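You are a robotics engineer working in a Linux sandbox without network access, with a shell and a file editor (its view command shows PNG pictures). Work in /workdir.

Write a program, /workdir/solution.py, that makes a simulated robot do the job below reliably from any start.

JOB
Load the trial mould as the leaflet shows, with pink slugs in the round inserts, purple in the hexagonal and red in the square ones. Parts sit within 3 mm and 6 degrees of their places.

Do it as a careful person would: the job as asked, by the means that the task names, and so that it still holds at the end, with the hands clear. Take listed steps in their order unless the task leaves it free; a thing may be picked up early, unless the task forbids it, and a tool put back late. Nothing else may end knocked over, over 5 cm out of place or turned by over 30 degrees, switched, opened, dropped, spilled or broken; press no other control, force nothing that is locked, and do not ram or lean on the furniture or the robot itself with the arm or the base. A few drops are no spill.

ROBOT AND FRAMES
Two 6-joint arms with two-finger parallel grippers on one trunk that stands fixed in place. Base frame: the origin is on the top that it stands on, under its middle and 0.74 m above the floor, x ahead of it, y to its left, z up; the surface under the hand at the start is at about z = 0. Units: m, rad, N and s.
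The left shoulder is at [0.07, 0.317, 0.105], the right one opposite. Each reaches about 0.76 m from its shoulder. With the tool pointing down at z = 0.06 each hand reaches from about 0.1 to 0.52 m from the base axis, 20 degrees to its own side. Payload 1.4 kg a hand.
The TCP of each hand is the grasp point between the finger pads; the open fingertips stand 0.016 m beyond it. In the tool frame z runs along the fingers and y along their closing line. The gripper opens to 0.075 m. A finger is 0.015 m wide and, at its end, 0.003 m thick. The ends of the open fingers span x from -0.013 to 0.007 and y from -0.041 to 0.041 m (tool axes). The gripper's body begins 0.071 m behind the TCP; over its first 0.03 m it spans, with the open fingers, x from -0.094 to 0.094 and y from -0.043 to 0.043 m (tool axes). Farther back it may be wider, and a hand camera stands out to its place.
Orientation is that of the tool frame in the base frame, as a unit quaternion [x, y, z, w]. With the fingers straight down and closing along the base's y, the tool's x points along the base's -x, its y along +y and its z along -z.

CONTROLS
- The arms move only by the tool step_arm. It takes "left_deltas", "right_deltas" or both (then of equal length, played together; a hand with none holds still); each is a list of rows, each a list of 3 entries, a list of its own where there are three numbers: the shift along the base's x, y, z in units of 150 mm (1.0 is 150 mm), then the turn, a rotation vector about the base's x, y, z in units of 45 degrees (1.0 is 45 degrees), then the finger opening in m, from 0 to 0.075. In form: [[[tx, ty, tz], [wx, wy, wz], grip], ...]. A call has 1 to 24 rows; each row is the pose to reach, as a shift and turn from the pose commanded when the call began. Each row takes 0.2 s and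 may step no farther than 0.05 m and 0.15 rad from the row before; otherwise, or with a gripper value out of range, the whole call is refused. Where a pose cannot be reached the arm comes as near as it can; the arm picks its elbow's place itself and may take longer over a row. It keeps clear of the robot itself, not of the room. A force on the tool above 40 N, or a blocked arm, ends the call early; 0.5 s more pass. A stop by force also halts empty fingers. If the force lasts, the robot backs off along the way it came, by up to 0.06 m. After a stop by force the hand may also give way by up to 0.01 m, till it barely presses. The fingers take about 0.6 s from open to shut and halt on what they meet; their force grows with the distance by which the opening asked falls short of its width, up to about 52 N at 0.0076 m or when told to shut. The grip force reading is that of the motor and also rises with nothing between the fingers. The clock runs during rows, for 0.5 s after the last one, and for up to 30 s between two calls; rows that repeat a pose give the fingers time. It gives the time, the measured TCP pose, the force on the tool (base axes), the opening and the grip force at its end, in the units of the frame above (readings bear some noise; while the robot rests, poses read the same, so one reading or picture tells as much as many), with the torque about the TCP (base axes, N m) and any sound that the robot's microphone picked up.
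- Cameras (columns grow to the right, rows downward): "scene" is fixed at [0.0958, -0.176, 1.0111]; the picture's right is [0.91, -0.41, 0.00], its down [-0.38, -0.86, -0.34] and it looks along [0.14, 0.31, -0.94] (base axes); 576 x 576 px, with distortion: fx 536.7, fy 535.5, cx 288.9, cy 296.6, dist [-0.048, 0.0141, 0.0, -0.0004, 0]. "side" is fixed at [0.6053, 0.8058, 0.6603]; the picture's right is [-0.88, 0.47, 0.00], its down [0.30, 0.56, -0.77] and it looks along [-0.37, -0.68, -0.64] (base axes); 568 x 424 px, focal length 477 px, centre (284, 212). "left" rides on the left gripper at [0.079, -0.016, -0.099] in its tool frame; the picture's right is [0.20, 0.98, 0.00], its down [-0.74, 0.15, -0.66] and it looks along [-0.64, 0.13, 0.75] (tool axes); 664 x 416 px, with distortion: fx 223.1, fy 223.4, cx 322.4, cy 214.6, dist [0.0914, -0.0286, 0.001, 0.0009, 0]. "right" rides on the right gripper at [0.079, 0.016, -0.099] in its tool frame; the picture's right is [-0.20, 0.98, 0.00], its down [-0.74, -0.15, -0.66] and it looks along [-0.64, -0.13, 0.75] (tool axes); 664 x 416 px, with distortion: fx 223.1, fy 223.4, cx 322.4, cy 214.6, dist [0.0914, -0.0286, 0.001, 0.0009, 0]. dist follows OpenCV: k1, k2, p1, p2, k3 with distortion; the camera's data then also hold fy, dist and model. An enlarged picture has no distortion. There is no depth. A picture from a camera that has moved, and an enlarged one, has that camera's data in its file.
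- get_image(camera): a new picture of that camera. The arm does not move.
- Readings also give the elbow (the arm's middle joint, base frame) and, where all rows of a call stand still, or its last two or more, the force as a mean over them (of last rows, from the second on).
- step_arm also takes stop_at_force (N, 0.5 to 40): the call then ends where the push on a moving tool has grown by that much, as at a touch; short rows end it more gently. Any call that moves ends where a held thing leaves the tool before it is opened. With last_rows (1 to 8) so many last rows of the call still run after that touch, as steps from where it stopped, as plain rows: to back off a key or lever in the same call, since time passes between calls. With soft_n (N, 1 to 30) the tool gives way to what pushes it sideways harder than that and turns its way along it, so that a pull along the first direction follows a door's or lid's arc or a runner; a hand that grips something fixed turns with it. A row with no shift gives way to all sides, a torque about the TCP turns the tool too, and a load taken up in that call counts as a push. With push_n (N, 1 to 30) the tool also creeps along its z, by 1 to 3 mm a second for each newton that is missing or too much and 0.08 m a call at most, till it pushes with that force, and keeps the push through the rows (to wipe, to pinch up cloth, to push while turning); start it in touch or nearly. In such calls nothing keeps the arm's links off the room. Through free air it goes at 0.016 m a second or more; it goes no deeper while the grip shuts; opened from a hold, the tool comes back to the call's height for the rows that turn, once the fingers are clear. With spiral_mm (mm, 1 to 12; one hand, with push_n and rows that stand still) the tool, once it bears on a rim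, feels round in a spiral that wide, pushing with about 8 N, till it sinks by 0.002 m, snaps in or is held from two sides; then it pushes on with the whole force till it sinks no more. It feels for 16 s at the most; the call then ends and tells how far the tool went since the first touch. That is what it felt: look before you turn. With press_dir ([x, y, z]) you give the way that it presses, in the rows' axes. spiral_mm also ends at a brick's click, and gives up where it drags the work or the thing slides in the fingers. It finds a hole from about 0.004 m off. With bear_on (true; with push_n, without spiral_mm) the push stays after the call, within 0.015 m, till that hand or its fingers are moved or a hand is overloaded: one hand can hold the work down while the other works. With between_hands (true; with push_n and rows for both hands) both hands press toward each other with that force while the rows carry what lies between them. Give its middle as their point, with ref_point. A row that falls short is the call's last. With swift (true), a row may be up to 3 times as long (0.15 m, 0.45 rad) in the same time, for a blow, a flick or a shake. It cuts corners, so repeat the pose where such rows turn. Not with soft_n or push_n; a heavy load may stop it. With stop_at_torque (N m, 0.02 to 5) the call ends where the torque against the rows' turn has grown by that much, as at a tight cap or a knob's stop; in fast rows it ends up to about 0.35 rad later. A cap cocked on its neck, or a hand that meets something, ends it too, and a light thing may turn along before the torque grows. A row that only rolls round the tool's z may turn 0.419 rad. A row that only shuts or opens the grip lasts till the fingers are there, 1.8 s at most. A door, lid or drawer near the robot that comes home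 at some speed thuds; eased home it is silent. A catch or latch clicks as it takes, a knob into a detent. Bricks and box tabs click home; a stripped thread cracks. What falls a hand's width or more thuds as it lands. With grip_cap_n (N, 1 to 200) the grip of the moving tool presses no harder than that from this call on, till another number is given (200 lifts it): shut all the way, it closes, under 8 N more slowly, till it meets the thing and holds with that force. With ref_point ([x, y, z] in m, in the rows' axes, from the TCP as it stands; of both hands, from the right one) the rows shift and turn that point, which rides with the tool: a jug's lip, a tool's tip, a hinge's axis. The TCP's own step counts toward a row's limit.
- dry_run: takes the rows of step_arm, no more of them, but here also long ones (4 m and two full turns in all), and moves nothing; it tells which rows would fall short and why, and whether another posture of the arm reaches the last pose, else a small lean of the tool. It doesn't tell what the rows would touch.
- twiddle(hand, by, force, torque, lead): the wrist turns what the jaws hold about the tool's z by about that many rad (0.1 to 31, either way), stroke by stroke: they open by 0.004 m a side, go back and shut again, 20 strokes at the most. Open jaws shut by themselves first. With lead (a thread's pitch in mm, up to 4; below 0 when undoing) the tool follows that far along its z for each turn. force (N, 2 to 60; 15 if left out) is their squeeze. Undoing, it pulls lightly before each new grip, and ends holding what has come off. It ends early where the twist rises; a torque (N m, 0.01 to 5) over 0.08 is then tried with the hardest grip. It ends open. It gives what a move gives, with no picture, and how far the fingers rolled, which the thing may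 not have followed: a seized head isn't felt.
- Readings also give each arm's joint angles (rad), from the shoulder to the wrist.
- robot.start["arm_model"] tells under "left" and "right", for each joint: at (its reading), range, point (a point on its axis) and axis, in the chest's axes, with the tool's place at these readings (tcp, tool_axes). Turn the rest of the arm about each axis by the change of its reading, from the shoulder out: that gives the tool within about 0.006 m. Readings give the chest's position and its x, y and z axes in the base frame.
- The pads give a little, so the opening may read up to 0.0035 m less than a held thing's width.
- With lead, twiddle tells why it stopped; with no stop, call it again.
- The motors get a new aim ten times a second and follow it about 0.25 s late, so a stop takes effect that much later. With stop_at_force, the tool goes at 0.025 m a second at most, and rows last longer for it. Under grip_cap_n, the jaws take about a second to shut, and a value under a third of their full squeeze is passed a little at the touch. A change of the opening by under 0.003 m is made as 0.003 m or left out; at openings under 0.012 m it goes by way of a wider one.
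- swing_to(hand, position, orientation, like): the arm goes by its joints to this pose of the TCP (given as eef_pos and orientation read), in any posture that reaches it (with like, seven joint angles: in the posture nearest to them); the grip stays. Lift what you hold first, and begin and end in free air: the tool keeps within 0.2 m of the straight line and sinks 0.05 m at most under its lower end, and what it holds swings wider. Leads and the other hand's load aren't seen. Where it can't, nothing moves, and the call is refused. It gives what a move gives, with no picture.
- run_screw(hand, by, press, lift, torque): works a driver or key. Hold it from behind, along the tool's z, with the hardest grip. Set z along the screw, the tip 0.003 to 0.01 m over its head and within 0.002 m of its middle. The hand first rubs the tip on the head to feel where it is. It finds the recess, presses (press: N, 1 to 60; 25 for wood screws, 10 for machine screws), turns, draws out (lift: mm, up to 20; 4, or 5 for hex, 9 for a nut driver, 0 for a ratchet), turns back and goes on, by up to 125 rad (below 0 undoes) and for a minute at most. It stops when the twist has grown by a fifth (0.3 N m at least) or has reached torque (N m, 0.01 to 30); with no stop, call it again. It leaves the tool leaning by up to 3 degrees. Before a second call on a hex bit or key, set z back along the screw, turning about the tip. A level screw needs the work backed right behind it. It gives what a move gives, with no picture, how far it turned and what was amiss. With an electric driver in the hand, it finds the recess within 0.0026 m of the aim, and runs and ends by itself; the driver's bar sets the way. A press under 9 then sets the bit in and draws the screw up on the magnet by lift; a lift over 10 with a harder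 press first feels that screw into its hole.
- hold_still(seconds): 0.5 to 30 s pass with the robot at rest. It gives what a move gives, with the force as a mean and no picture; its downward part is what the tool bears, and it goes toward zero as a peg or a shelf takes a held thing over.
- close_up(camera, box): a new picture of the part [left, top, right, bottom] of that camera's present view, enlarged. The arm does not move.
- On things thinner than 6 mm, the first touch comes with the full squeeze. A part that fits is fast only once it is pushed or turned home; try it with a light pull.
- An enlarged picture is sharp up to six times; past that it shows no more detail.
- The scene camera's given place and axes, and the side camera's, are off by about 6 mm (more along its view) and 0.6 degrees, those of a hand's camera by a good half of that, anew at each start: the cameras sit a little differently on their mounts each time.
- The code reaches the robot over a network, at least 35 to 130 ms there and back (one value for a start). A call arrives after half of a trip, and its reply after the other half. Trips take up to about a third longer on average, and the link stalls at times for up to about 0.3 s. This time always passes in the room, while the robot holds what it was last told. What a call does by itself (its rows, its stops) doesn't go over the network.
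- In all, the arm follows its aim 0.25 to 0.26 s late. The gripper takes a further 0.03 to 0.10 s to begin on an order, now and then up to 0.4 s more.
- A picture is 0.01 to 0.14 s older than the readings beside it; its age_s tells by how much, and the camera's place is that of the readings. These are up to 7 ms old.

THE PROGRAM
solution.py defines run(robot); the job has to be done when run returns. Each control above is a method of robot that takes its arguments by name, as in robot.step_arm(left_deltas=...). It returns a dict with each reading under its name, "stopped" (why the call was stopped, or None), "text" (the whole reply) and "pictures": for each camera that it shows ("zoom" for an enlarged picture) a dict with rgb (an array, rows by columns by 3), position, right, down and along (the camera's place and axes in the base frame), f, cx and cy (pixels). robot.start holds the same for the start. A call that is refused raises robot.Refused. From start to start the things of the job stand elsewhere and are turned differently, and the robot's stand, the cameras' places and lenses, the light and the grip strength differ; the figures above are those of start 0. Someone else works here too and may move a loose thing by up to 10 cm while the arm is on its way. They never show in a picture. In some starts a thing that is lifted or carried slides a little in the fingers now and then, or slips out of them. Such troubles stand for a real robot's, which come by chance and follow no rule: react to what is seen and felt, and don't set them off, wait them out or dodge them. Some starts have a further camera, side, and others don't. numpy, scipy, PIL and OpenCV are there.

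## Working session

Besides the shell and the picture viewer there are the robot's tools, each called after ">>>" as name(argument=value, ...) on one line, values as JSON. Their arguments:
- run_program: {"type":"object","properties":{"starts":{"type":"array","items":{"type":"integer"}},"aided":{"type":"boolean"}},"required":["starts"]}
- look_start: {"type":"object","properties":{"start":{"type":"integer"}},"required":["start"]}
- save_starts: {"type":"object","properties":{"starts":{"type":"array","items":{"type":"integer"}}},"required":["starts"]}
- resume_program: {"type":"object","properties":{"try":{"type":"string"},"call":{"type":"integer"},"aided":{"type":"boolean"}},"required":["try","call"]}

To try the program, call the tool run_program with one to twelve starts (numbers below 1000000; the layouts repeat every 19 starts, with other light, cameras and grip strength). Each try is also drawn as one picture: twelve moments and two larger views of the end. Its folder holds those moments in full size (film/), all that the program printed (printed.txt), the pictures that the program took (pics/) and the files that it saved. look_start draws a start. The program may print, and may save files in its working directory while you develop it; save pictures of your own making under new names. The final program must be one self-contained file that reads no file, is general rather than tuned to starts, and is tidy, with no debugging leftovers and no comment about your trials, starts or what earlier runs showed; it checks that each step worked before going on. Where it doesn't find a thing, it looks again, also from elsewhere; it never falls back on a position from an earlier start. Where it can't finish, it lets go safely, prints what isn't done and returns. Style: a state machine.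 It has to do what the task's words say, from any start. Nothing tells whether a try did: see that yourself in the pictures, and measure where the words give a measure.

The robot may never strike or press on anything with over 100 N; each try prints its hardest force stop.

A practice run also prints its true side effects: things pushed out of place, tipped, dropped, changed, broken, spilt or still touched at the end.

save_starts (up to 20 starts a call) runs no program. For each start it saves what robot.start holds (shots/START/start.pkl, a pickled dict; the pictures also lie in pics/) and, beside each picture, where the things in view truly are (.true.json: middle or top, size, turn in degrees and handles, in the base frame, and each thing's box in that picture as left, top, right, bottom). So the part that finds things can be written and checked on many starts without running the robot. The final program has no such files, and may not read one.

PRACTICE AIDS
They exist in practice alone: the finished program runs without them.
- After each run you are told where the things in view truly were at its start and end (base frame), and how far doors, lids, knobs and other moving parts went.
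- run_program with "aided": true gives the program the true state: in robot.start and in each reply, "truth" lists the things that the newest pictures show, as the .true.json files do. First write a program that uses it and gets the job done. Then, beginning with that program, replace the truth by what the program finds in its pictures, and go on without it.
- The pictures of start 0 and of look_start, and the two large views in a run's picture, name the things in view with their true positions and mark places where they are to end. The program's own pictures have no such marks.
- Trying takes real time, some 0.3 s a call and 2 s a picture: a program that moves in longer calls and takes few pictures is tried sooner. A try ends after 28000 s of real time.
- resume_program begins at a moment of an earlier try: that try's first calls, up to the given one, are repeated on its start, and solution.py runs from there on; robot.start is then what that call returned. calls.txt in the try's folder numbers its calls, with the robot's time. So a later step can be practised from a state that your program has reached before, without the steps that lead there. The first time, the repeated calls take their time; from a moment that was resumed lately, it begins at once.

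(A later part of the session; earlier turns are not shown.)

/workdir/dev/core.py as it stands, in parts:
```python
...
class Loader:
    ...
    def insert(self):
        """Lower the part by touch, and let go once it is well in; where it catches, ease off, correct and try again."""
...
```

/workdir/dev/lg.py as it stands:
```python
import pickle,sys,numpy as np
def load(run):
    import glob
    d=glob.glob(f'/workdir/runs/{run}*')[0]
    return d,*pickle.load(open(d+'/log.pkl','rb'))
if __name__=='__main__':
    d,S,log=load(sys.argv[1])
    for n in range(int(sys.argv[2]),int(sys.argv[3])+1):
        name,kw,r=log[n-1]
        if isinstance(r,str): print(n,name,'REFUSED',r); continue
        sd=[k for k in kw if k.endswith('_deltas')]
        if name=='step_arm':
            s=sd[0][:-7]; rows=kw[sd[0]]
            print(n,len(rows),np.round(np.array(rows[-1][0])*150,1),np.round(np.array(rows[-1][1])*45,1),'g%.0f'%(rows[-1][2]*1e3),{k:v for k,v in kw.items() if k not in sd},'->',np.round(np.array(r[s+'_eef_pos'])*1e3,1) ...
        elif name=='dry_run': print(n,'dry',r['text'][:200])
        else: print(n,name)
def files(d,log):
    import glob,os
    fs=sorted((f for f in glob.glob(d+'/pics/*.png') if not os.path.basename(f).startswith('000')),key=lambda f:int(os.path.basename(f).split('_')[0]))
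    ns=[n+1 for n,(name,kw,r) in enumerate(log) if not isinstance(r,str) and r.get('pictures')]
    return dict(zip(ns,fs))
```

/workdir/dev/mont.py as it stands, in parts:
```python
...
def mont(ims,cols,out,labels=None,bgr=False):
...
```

View /workdir/pics/tmp.png

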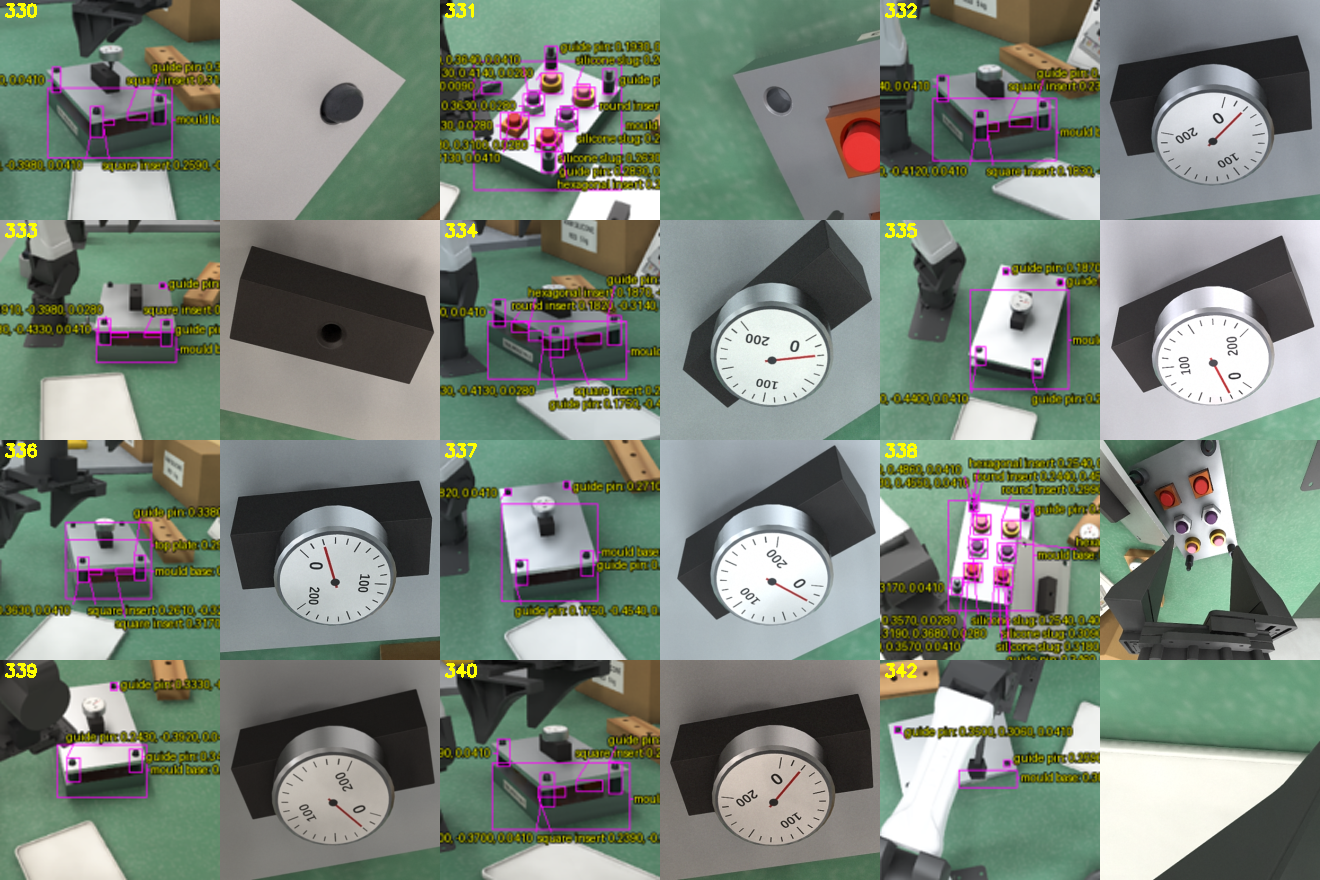

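```bash
cd /workdir && cat dev/show.py; for r in 330 336 342 333; do echo == $r; grep -A400 'INJECTED above thermometer' runs/026_start$r/notes.txt | grep -v 'recognise.* q0.[0-5]' | cut -c1-120 | head -14; python dev/lg.py 026_start$r $(grep 'INJECTED above thermometer' runs/026_start$r/notes.txt | awk '{print $1, $1+40}') | grep get_image | tr '\n' ' '; echo; done
```

```text
import sys,cv2; sys.path.insert(0,'/workdir/dev')
from lg import *; from mont import mont
d,S,log=load(sys.argv[1]); F=files(d,log); ns=[min(F,key=lambda k:abs(k-int(a))) for a in sys.argv[2:]]
mont([cv2.imread(F[n]) for n in ns],min(3,len(ns)) if len(ns)!=4 else 2,'/workdir/pics/tmp.png',labels=ns,bgr=True)
== 330
776 ! ALIGN: INJECTED above thermometer
776 RECOVER thermometer t=1576
777 REVIEW  t=1577
780  sight mould q0.66 s0.88 c0.00 at(285 -305 0.4|0.2) d(-1.9 1.0 0.4|0.2 0.2)
780  inspect lid q0.66 s0.77 c0.92 at(285 -305 53.4|0.2) d(-0.0 -0.0 0.0|0.0 -0.1)
781  inspect thermometer q0.18 s0.89 c0.21 at(281 -303 63.4|1.1) d(-4.6 2.5 -4.0|1.1 -0.0)
784  sight mould q0.69 s0.91 c0.00 at(286 -306 0.2|0.2) d(0.9 -1.4 -0.2|0.5 0.0)
785  inspect thermometer q0.17 s0.92 c0.59 at(291 -306 69.7|1.2) d(4.7 0.3 2.5|1.2 0.0)
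785 CHOOSE  t=1589
785 SEARCH thermometer t=1589
818  recognise thermometer q0.98 s0.21 c1.00 at(334 -264 7.0|65.3)
819  recognise thermometer q0.99 s0.22 c1.00 at(330 -222 4.7|65.4)
836  recognise thermometer q0.64 s0.26 c0.00 at(375 -255 0.4|38.4)
862 CHOOSE  t=2186
780 get_image 784 get_image 788 get_image 796 get_image 806 get_image 816 get_image 
== 336
759 ! ALIGN: INJECTED above thermometer
759 RECOVER thermometer t=1415
760 REVIEW  t=1415
763  sight mould q0.73 s0.85 c0.00 at(286 -280 0.3|0.3) d(-0.8 -0.7 0.3|0.3 -0.3)
763  inspect lid q0.76 s0.76 c0.92 at(286 -280 53.3|0.2) d(0.1 0.0 0.0|0.1 -0.0)
764  inspect thermometer q0.22 s0.91 c0.84 at(289 -282 70.6|1.8) d(3.0 -1.9 3.4|1.7 -0.0)
767  sight mould q0.74 s0.84 c0.00 at(286 -280 0.6|0.4) d(0.3 0.4 0.3|0.1 0.2)
768  inspect thermometer q0.35 s0.89 c0.95 at(288 -279 68.7|5.7) d(1.2 0.4 1.1|5.7 -0.0)
768 CHOOSE  t=1425
768 SEARCH thermometer t=1425
773  recognise thermometer q0.63 s0.51 c0.06 at(334 -248 49.4|45.3)
774  recognise thermometer q0.68 s0.25 c0.97 at(377 -295 -5.7|25.4)
824  recognise thermometer q0.60 s0.24 c0.21 at(307 -228 97.4|95.2)
843 CHOOSE  t=2030
763 get_image 767 get_image 771 get_image 778 get_image 787 get_image 795 get_image 
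== 342
862 ! ALIGN: INJECTED above thermometer
862 RECOVER thermometer t=1633
863 REVIEW  t=1633
866  sight mould q0.71 s0.87 c0.00 at(320 219 0.3|0.1) d(-0.9 1.2 0.3|0.1 -0.2)
866  inspect lid q0.75 s0.77 c0.94 at(320 219 53.3|0.1) d(0.0 0.0 0.0|0.0 -0.0)
867  inspect thermometer q0.22 s0.87 c0.90 at(323 224 68.6|2.2) d(3.0 4.8 1.3|2.3 -0.0)
870  sight mould q0.76 s0.84 c0.00 at(321 220 0.4|0.1) d(0.2 0.7 0.1|0.1 0.4)
871  inspect thermometer q0.18 s0.89 c0.52 at(317 222 66.5|1.7) d(-4.0 1.8 -0.9|1.6 0.0)
871 CHOOSE  t=1643
871 SEARCH thermometer t=1643
908  recognise thermometer q0.99 s0.19 c0.00 at(384 182 4.6|57.3)
921  recognise thermometer q0.60 s0.50 c0.41 at(275 297 59.7|114.0)
936  recognise thermometer q0.72 s0.09 c1.00 at(326 215 96.8|120.6)
946  recognise thermometer q0.91 s0.18 c0.94 at(332 218 49.7|21.2)
866 get_image 870 get_image 874 get_image 880 get_image 892 get_image 899 get_image 
== 333
743 ! ALIGN: INJECTED above thermometer
743 RECOVER thermometer t=1268
744 REVIEW  t=1269
747  sight mould q0.76 s0.83 c0.00 at(212 -352 -0.0|0.2) d(-0.3 0.8 -0.0|0.2 0.4)
747  inspect lid q0.83 s0.72 c0.92 at(212 -352 52.9|0.1) d(0.1 0.0 -0.1|0.1 -0.0)
748  inspect thermometer q0.11 s0.88 c0.29 at(210 -354 66.1|1.2) d(-2.0 -1.6 -0.9|1.3 -0.0)
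751  sight mould q0.79 s0.87 c0.00 at(213 -353 0.2|0.1) d(0.6 -0.8 0.2|0.2 -0.0)
752  inspect thermometer q0.11 s0.91 c0.21 at(209 -352 65.8|0.9) d(-3.2 1.2 -1.4|1.0 -0.0)
752 CHOOSE  t=1281
752 SEARCH thermometer t=1281
779  recognise thermometer q0.70 s0.64 c0.89 at(125 -345 32.6|178.8)
779  echoes 0.0
781  recognise thermometer q0.70 s0.64 c0.89 at(125 -345 32.0|179.2)
781  echoes 0.0
747 get_image 751 get_image 755 get_image 764 get_image 777 get_image 
```

```bash
cd /workdir && cat > dev/multi.py <<'E'
"""multi.py RUN:n,n RUN:n ... -> pics/tmp.png"""
import sys,cv2; sys.path.insert(0,'/workdir/dev')
from lg import *; from mont import mont
ims=[];labs=[]
for a in sys.argv[1:]:
    run,ns=a.split(':'); d,S,log=load(run); F=files(d,log)
    for n in ns.split(','):
        n=min(F,key=lambda k:abs(k-int(n))); ims.append(cv2.resize(cv2.imread(F[n]),None,fx=.75,fy=.75,interpolation=cv2.INTER_AREA)); labs.append(f'{run[9:]}:{n}')
mont(ims,3,'/workdir/pics/tmp.png',labels=labs,bgr=True)
E
python dev/multi.py 026_start330:788,796,785 026_start336:771,778,768 026_start342:874,880,892 026_start333:755,777,779
```

```text
(no output)
```

View /workdir/pics/tmp.png

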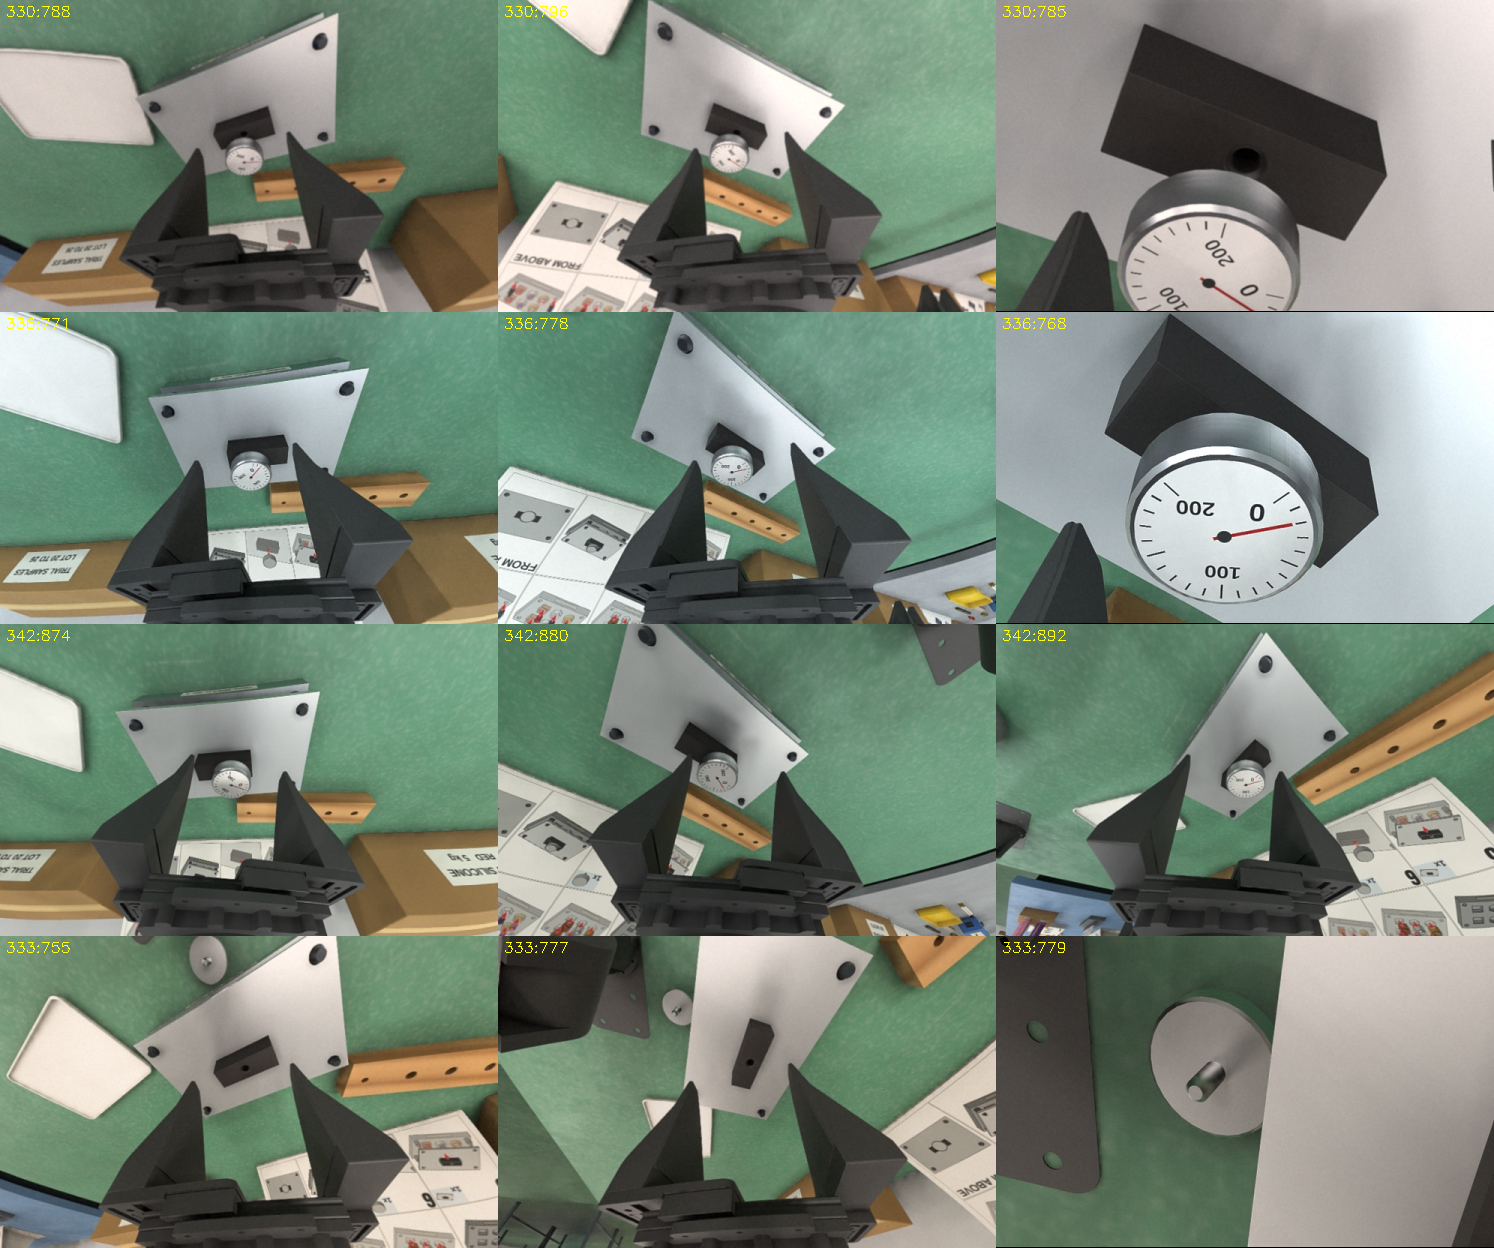

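```bash
cd /workdir && ls && wc -l dev/src/*
```

```text
cases
dev
pics
runs
shots
solution.py
start0
  107 dev/src/a_geom.py
  129 dev/src/c_shapes.py
  128 dev/src/d_parts.py
  224 dev/src/e_view.py
  118 dev/src/f_kin.py
  103 dev/src/g_hand.py
  274 dev/src/h_bench.py
  164 dev/src/i_plan.py
  550 dev/src/j_loader.py
 1797 total
```

```bash
cd /workdir && cat dev/src/a_geom* dev/src/c_shapes* dev/src/d_parts*
```

```text
"""Load the trial mould: inserts, slugs, guide pins, lid and thermometer, in the leaflet's order.

One arm does the job, guided by its hand camera.  Every part is a small edge model that is fitted
to the pictures.  Views of the mould calibrate the arm; each held part is then measured in the
fingers, steered over its hole, lowered by touch, let go and checked by sight.
"""
from copy import copy
from dataclasses import dataclass, field, replace
from enum import Enum, auto
from functools import cached_property

import cv2
import numpy as np
from scipy.optimize import least_squares
from scipy.spatial import ConvexHull
from scipy.spatial.transform import Rotation

MM = 0.001
DEG = np.pi / 180
UP = np.array([0.0, 0.0, 1.0])
DOWN = np.diag([-1.0, 1.0, -1.0])


# ---------------------------------------------------------------------------- poses

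def turn(vector):
    """Rotation matrices from rotation vectors."""
    vector = np.asarray(vector, float)
    return Rotation.from_rotvec(vector.reshape(-1, 3)).as_matrix().reshape(vector.shape[:-1] + (3, 3))


def about(axis, angle):
    """Rotation matrices about the x (0), y (1) or z (2) axis."""
    return turn(np.multiply.outer(angle, np.eye(3)[axis]))


def rotvec(matrix):
    return Rotation.from_matrix(matrix[..., :3, :3]).as_rotvec()


def pose(position=(0, 0, 0), rotation=np.eye(3)):
    """Homogeneous transforms; both arguments may be stacks."""
    position = np.asarray(position, float)
    result = np.zeros(np.broadcast_shapes(position.shape[:-1], rotation.shape[:-2]) + (4, 4))
    result[..., :3, :3], result[..., :3, 3], result[..., 3, 3] = rotation, position, 1
    return result


def flat_pose(x, y, z=0.0, yaw=0.0):
    return pose((x, y, z), about(2, yaw))


def inverse(transform):
    return np.linalg.inv(transform)


def apply(transform, points):
    points = np.asarray(points, float)
    if transform.ndim == 2:
        return points @ transform[:3, :3].T + transform[:3, 3]
    return points @ np.swapaxes(transform[..., :3, :3], -1, -2) + transform[..., None, :3, 3]


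def shifted(transform, shift):
    return pose(shift) @ transform


def raised(transform, height):
    return shifted(transform, np.multiply.outer(height, UP))


def nudged(transform, step, pivot):
    """The transform after a small shift and turn about a pivot, all in its own axes."""
    rotation = turn(step[..., 3:])
    return transform @ pose(step[..., :3] + pivot - rotation @ pivot, rotation)


def step_between(start, end, pivot):
    """The step with which nudged() leads from one transform to the other."""
    change = inverse(start) @ end
    return np.concatenate([change[..., :3, :3] @ pivot + change[..., :3, 3] - pivot, rotvec(change)], -1)


def yaw_of(transform):
    return np.arctan2(transform[..., 1, 0], transform[..., 0, 0])


def lean_of(transform):
    return np.arccos(np.clip(transform[2, 2], -1, 1))


def levelled(transform, z):
    return flat_pose(transform[0, 3], transform[1, 3], z, yaw_of(transform))


def wrap(angle, period=2 * np.pi):
    return (angle + period / 2) % period - period / 2


def unit(vector):
    return vector / np.maximum(np.linalg.norm(vector, axis=-1, keepdims=True), 1e-12)


def length(vector):
    return np.linalg.norm(vector, axis=-1)


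# ---------------------------------------------------------------------------- edge models

ROUND = 48
CONVEX, CONCAVE, SMOOTH = range(3)


def hull(points):
    """Face planes of the convex hull of some points."""
    return np.unique(ConvexHull(points).equations.round(7), axis=0)


class Loft:
    """A surface through a series of anticlockwise rings of points; a solid one runs from bottom to top."""

    def __init__(self, rings, solid=True, creased=True):
        self.rings, self.solid, self.creased = np.array(rings, float), solid, creased
        self.round = self.rings.shape[1] == ROUND
        following = np.roll(self.rings, -1, 1)
        self.normals = unit(np.cross(following[1:] - self.rings[:-1], self.rings[1:] - following[:-1]))
        self.walls = [k for k in range(len(self.rings) - 1)
                      if solid and self.rings[k + 1, 0, 2] - self.rings[k, 0, 2] > 2 * MM]

    def edges(self, spacing):
        """Rows of point, tangent, the two faces' normals, kind of edge, the length it stands for and solidity."""
        rings, normals, rows = self.rings, self.normals, []

        def add(start, end, first, second, kind):
            count = max(1, round(length(end - start) / spacing))
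            for share in (np.arange(count) + 0.5) / count:
                rows.append([*(start + share * (end - start)), *unit(end - start), *first, *second,
                             kind, length(end - start) / count, self.solid])

        for j in range(rings.shape[1]):
            for k in range(1, len(rings) - 1):
                start, end, below, above = rings[k, j - 1], rings[k, j], normals[k - 1, j - 1], normals[k, j - 1]
                bend = np.cross(below, above) @ unit(end - start)
                add(start, end, below, above, CONCAVE if bend > 0 else CONVEX if self.creased and bend < -0.45 else SMOOTH)
            for k in self.walls:
                add(rings[k, j], rings[k + 1, j], normals[k, j - 1], normals[k, j],
                    CONVEX if self.creased and not self.round else SMOOTH)
        return np.array(rows)

    def blocks(self):
        """The convex pieces that hide what lies behind them."""
        return [hull(self.rings[k:k + 2, ::3 if self.round else 1].reshape(-1, 3)) for k in self.walls]


def lathe(sides, profile, at=(0, 0), longer=0.0, solid=True):
    """A round or polygonal loft; the profile lists (half width, z) in mm."""
    angles = (np.arange(sides) + 0.5) * 2 * np.pi / sides
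    x, y = np.array([np.cos(angles), np.sin(angles)]) / (1 if sides == ROUND else np.cos(np.pi / sides))
    return Loft([np.column_stack([half * x + longer * np.sign(x) + at[0], half * y + at[1], np.full(sides, z)]) * MM
                 for half, z in profile], solid)


def bar(sides, half, low, high, chamfers=(0, 0), longer=0.0):
    """A prism or cylinder, with chamfers at its lower and upper rim."""
    lower, upper = chamfers
    profile = [(0, low), (half - lower, low), (half, low + lower), (half, high - upper), (half - upper, high), (0, high)]
    return lathe(sides, list(dict.fromkeys(profile)), longer=longer)


def hole(sides, half, chamfer, z, at=(0, 0)):
    """The chamfered mouth of a hole in a face at height z."""
    profile = [(half + chamfer + 1, z), (half + chamfer, z), (half, z - chamfer), (half, z - chamfer - 1)]
    return lathe(sides, profile, at, solid=False)


class Shape:
    """A rigid thing made of lofts.  It looks the same after a turn of 1 / symmetry about its z axis."""

    def __init__(self, lofts, symmetry=1, spacing=2 * MM):
        self.lofts, self.symmetry = lofts, symmetry
        self.edges = np.vstack([loft.edges(spacing) for loft in lofts])
        self.blocks = [block for loft in lofts for block in loft.blocks()]
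        self.points = np.vstack([loft.rings.reshape(-1, 3) for loft in lofts if loft.solid])
        self.height, self.radius = self.points[:, 2].max(), length(self.points[:, :2]).max()
        self.middle = np.array([0, 0, self.height / 2])

    @cached_property
    def probes(self):
        """A few points that are spread over the whole shape."""
        points, chosen = np.vstack([self.points, self.edges[:, :3]]), [0]
        for _ in range(40):
            chosen.append(length(points[:, None] - points[chosen]).min(1).argmax())
        return points[chosen]

    def joined(self, parts):
        """This shape together with others, given as pairs of shape and pose."""
        whole = copy(self)
        for shape, where in parts:
            edges = shape.edges.copy()
            edges[:, :12] = (edges[:, :12].reshape(-1, 3) @ where[:3, :3].T).reshape(-1, 12)
            edges[:, :3] += where[:3, 3]
            whole.edges, whole.blocks = np.vstack([whole.edges, edges]), whole.blocks + placed(shape.blocks, where)
        return whole

    def edges_facing(self, eye):
        """Points, tangents and weights of the edges that are turned towards an eye; holes show only from above."""
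        edges = self.edges
        sight = unit(eye - edges[:, :3])
        first, second = (sight * edges[:, 6:9]).sum(1) > 0, (sight * edges[:, 9:12]).sum(1) > 0
        outline = (first != second) & (edges[:, 12] != CONCAVE)
        crease = first & second & (edges[:, 12] != SMOOTH)
        sharp = (edges[:, 6:9] * edges[:, 9:12]).sum(1) < 0.3
        weight = np.where(outline, 1.0, np.where(sharp, 0.7, 0.3)) * edges[:, 13]
        keep = (outline | crease) & ((edges[:, 14] > 0) | (sight[:, 2] > 0.15))
        return edges[keep, :3], edges[keep, 3:6], weight[keep]


def first_hit(eye, sights, blocks, margin=0.0):
    """At what multiple of each line of sight it first meets one of some convex blocks, grown by a margin."""
    nearest = np.full(len(sights), np.inf)
    for planes in blocks:
        slope = planes[:, :3] @ sights.T + 1e-12
        crossing = (margin - planes[:, :3] @ eye - planes[:, 3])[:, None] / slope
        enter, leave = np.where(slope < 0, crossing, 0).max(0), np.where(slope > 0, crossing, np.inf).min(0)
        nearest = np.where(enter < leave, np.minimum(nearest, enter), nearest)
    return nearest


def hidden(points, eye, blocks, margin):
    return first_hit(eye, points - eye, blocks, margin) < 1


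def placed(blocks, transform):
    return [planes @ inverse(transform) for planes in blocks]


# ---------------------------------------------------------------------------- the kit and the gripper

# Ranges of hue (degrees), saturation and value.  Glare bleaches brass and copper.
GLARE = (20, 70), (0.09, 0.6), (0.93, 1)
COLOURS = {"green": [((100, 180), (0.15, 0.7), (0.15, 1))],
           "steel": [((0, 360), (0, 0.2), (0.3, 1))],
           "white": [((0, 360), (0, 0.18), (0.6, 1))],
           "black": [((0, 360), (0, 1), (0, 0.27))],
           "wood": [((22, 42), (0.3, 0.68), (0.3, 1))],
           "brass": [((37, 95), (0.55, 1), (0.15, 1)), GLARE],
           "copper": [((9, 44), (0.53, 1), (0.15, 1)), GLARE],
           "pink": [((-38, 8), (0.18, 0.55), (0.35, 1))],
           "purple": [((255, 315), (0.25, 1), (0.12, 1))],
           "red": [((-14, 9), (0.56, 1), (0.2, 1))]}


@dataclass(eq=False)
class Kind:
    """A kind of thing.  Lengths are in mm."""
    name: str
    shape: Shape
    colour: str
    patch: tuple            # half length, half width and height of what shows the colour
    host: "Kind" = None     # what it is put on
    seats: list = ()        # its places on the host
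    entry: float = 0        # how far it slides into or on to its seat
    width: float = 0        # its width between the fingers, along its x axis
    hold: float = 0         # height at which the pads take it
    squeeze: float = 25     # grip force in N
    give: float = 0         # the share by which that force narrows it
    sunk: float = 0         # how deep it stands in the rack; such a part cannot stand by itself
    leans: tuple = ()       # leans in degrees at which it can lie after a fall
    other_holds: tuple = ()  # further heights at which it can be taken then
    reversible: bool = False  # whether its two ends are alike

    @property
    def large(self):
        return self.shape.radius > 50 * MM

    @cached_property
    def pinched(self):
        """Its shape between the fingers."""
        if not self.give:
            return self.shape
        return Shape([Loft(loft.rings * (1 - self.give, 1, 1)) for loft in self.shape.lofts], self.shape.symmetry, 1.5 * MM)

    @cached_property
    def twins(self):
        """The moves that leave it looking the same."""
        count = min(self.shape.symmetry, 24)
        turns = pose(rotation=about(2, np.arange(count) * 2 * np.pi / count))
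        if self.reversible:
            return np.vstack([turns, turns @ pose(2 * self.shape.middle, about(0, np.pi))])
        return turns


def places(points, z):
    return [flat_pose(x * MM, y * MM, z * MM) for x, y in points]


CORNERS = [(x, y) for x in (-86, 86) for y in (-50, 50)]
POCKETS = [("round", ROUND, 16, "brass", "pink", [(-50, -28), (-50, 28)]),
           ("hexagonal", 6, 15, "steel", "purple", [(0, -28), (0, 28)]),
           ("square", 4, 14, "copper", "red", [(50, -28), (50, 28)])]

MOULD = Kind("mould", Shape([bar(4, 64, 0, 28, longer=36)] + [hole(ROUND, 5.4, 1, 28, at) for at in CORNERS]
                            + [hole(sides, half + 0.5, 1, 28, at) for _, sides, half, _, _, points in POCKETS for at in points],
                            spacing=3 * MM), "steel", (100, 64, 28))
RACK = Kind("rack", Shape([bar(4, 30, 0, 28, longer=95)], 2, 3 * MM), "wood", (125, 30, 28))
TRAY = Kind("tray", Shape([bar(4, 64, 0, 4, longer=33)], 2, 3 * MM), "white", (97, 64, 4))
INSERTS = [Kind(f"{name} insert", Shape([bar(sides, half, 0, 28, (1.2, 0.6)), hole(ROUND, 10.2, 1.5, 28)], sides, 1.5 * MM),
                colour, (15, 15, 26 if colour == "steel" else 16), MOULD, places(points, 14),
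                entry=14, width=2 * half, hold=22, leans=(90, 180), other_holds=(14, 7))
           for name, sides, half, colour, _, points in POCKETS]
SLUGS = [Kind(f"{colour} slug", Shape([bar(ROUND, 9, 0, 22, (1.2, 1.2))], ROUND, 1.5 * MM), colour, (9, 9, 15), MOULD,
              places(points, 30), entry=12, width=18, hold=18, squeeze=14, give=0.035,
              leans=(90,), other_holds=(13,), reversible=True)
         for _, _, _, _, colour, points in POCKETS]
HALF_PIN = [(0, 0), (3.55, 0), (4.95, 3.2), (4.95, 16), (8.35, 16), (8.95, 16.6)]
PIN = Kind("guide pin", Shape([lathe(ROUND, HALF_PIN + [(half, 57 - z) for half, z in HALF_PIN[::-1]])], ROUND, 1.5 * MM),
           "black", (9, 9, 42), MOULD, places(CORNERS, 12), entry=16, width=17.9, hold=30, sunk=16,
           leans=(90,), other_holds=(36,), reversible=True)
LID = Kind("lid", Shape([bar(4, 64, 0, 8, longer=36), bar(4, 11, 8, 34, longer=21), hole(ROUND, 3.5, 1, 34)]
                        + [hole(ROUND, 5.4, 0.5, 8, at) for at in CORNERS], 2, 3 * MM),
           "steel", (100, 64, 8), MOULD, places([(0, 0)], 53), entry=16, width=64, hold=20, squeeze=50)
DIAL_PROFILE = [(0, 0), (2, 0), (3, 2.2), (3, 20), (17.95, 20), (18.95, 21), (18.95, 33), (17.95, 34), (0, 34)]
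DIAL = Kind("thermometer", Shape([lathe(ROUND, DIAL_PROFILE), hole(ROUND, 17.1, 0.01, 34.5)], ROUND),
            "steel", (18, 18, 42), LID, places([(0, 0)], 14), entry=20, width=37.8, hold=29.5, sunk=20,
            leans=(50, 90, 180), other_holds=(27,))

STEPS = [INSERTS, SLUGS, [PIN], [LID], [DIAL]]
KINDS = [MOULD, LID, RACK, TRAY, DIAL, PIN, *SLUGS, *INSERTS]

# Sections of a finger in the tool frame: z, front, back, outer and inner face (mm).
FINGER = [(-55, 5.3, -92, 26.4, 1.1), (-24.3, 5.6, -41.2, 13.3, 1.7), (-10.9, 5.7, -29.5, 7.7, 0.9),
          (2.6, 5.7, -17.2, 5.3, 0), (16, 6, -5, 2.8, 0)]
PALM = hull(np.array([(x, y, z) for x in (12, -95) for y in (-70, 70) for z in (-54, -130)]) * MM)
PAD, TIP = np.array([0, 0, 10 * MM]), np.array([0, 0, 12.5 * MM])
FINGERTIPS = np.array([(x, y, 16) for x in (-5, 6) for y in (-12, 12)]) * MM


def finger(side, opening):
    rings = [[(x, side * (y + opening / MM / 2), z)
              for x, y in ((front, inner), (front, outer), (back, outer / 2), (back, inner))][::side]
             for z, front, back, outer, inner in FINGER]
    return Loft(np.array([*rings, np.tile(np.mean(rings[-1], 0), (4, 1))]) * MM, creased=False)


def hand_blocks(opening):
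    """The fingers and the palm, in the tool frame."""
    return finger(1, opening).blocks() + finger(-1, opening).blocks() + [PALM]


def hand_points(opening, camera):
    """Points all over the fingers, palm, wrist and camera, in the tool frame."""
    points = [(x, y, z) for x in np.linspace(-94, 12, 5) for y in np.linspace(-43, 43, 5) for z in (-71, -105)]
    points += [(-44 + 35 * np.cos(a), 35 * np.sin(a), z) for a in np.arange(6) * np.pi / 3 for z in (-150, -200)]
    points += [camera / MM + (x, y, z) for x in (-45, -18, 18) for y in (-20, 20) for z in (-18, 14)]
    for side in (-1, 1):
        for z in (16, 11, 6, 0, -6, -13, -20, -30, -42, -55):
            front, back, outer, inner = (np.interp(z, *np.array(FINGER)[:, [0, k]].T) for k in range(1, 5))
            points += [(x, side * (y + opening / MM / 2), z)
                       for x, y in ((front, inner), (front, outer), (back, outer / 2), (back, inner))]
        points += [(x, side * (y + opening / MM / 2), z)
                   for x, z in ((-48, -24), (-60, -31), (-76, -35), (-92, -39)) for y in (0, 10)]
    return np.array(points) * MM
```

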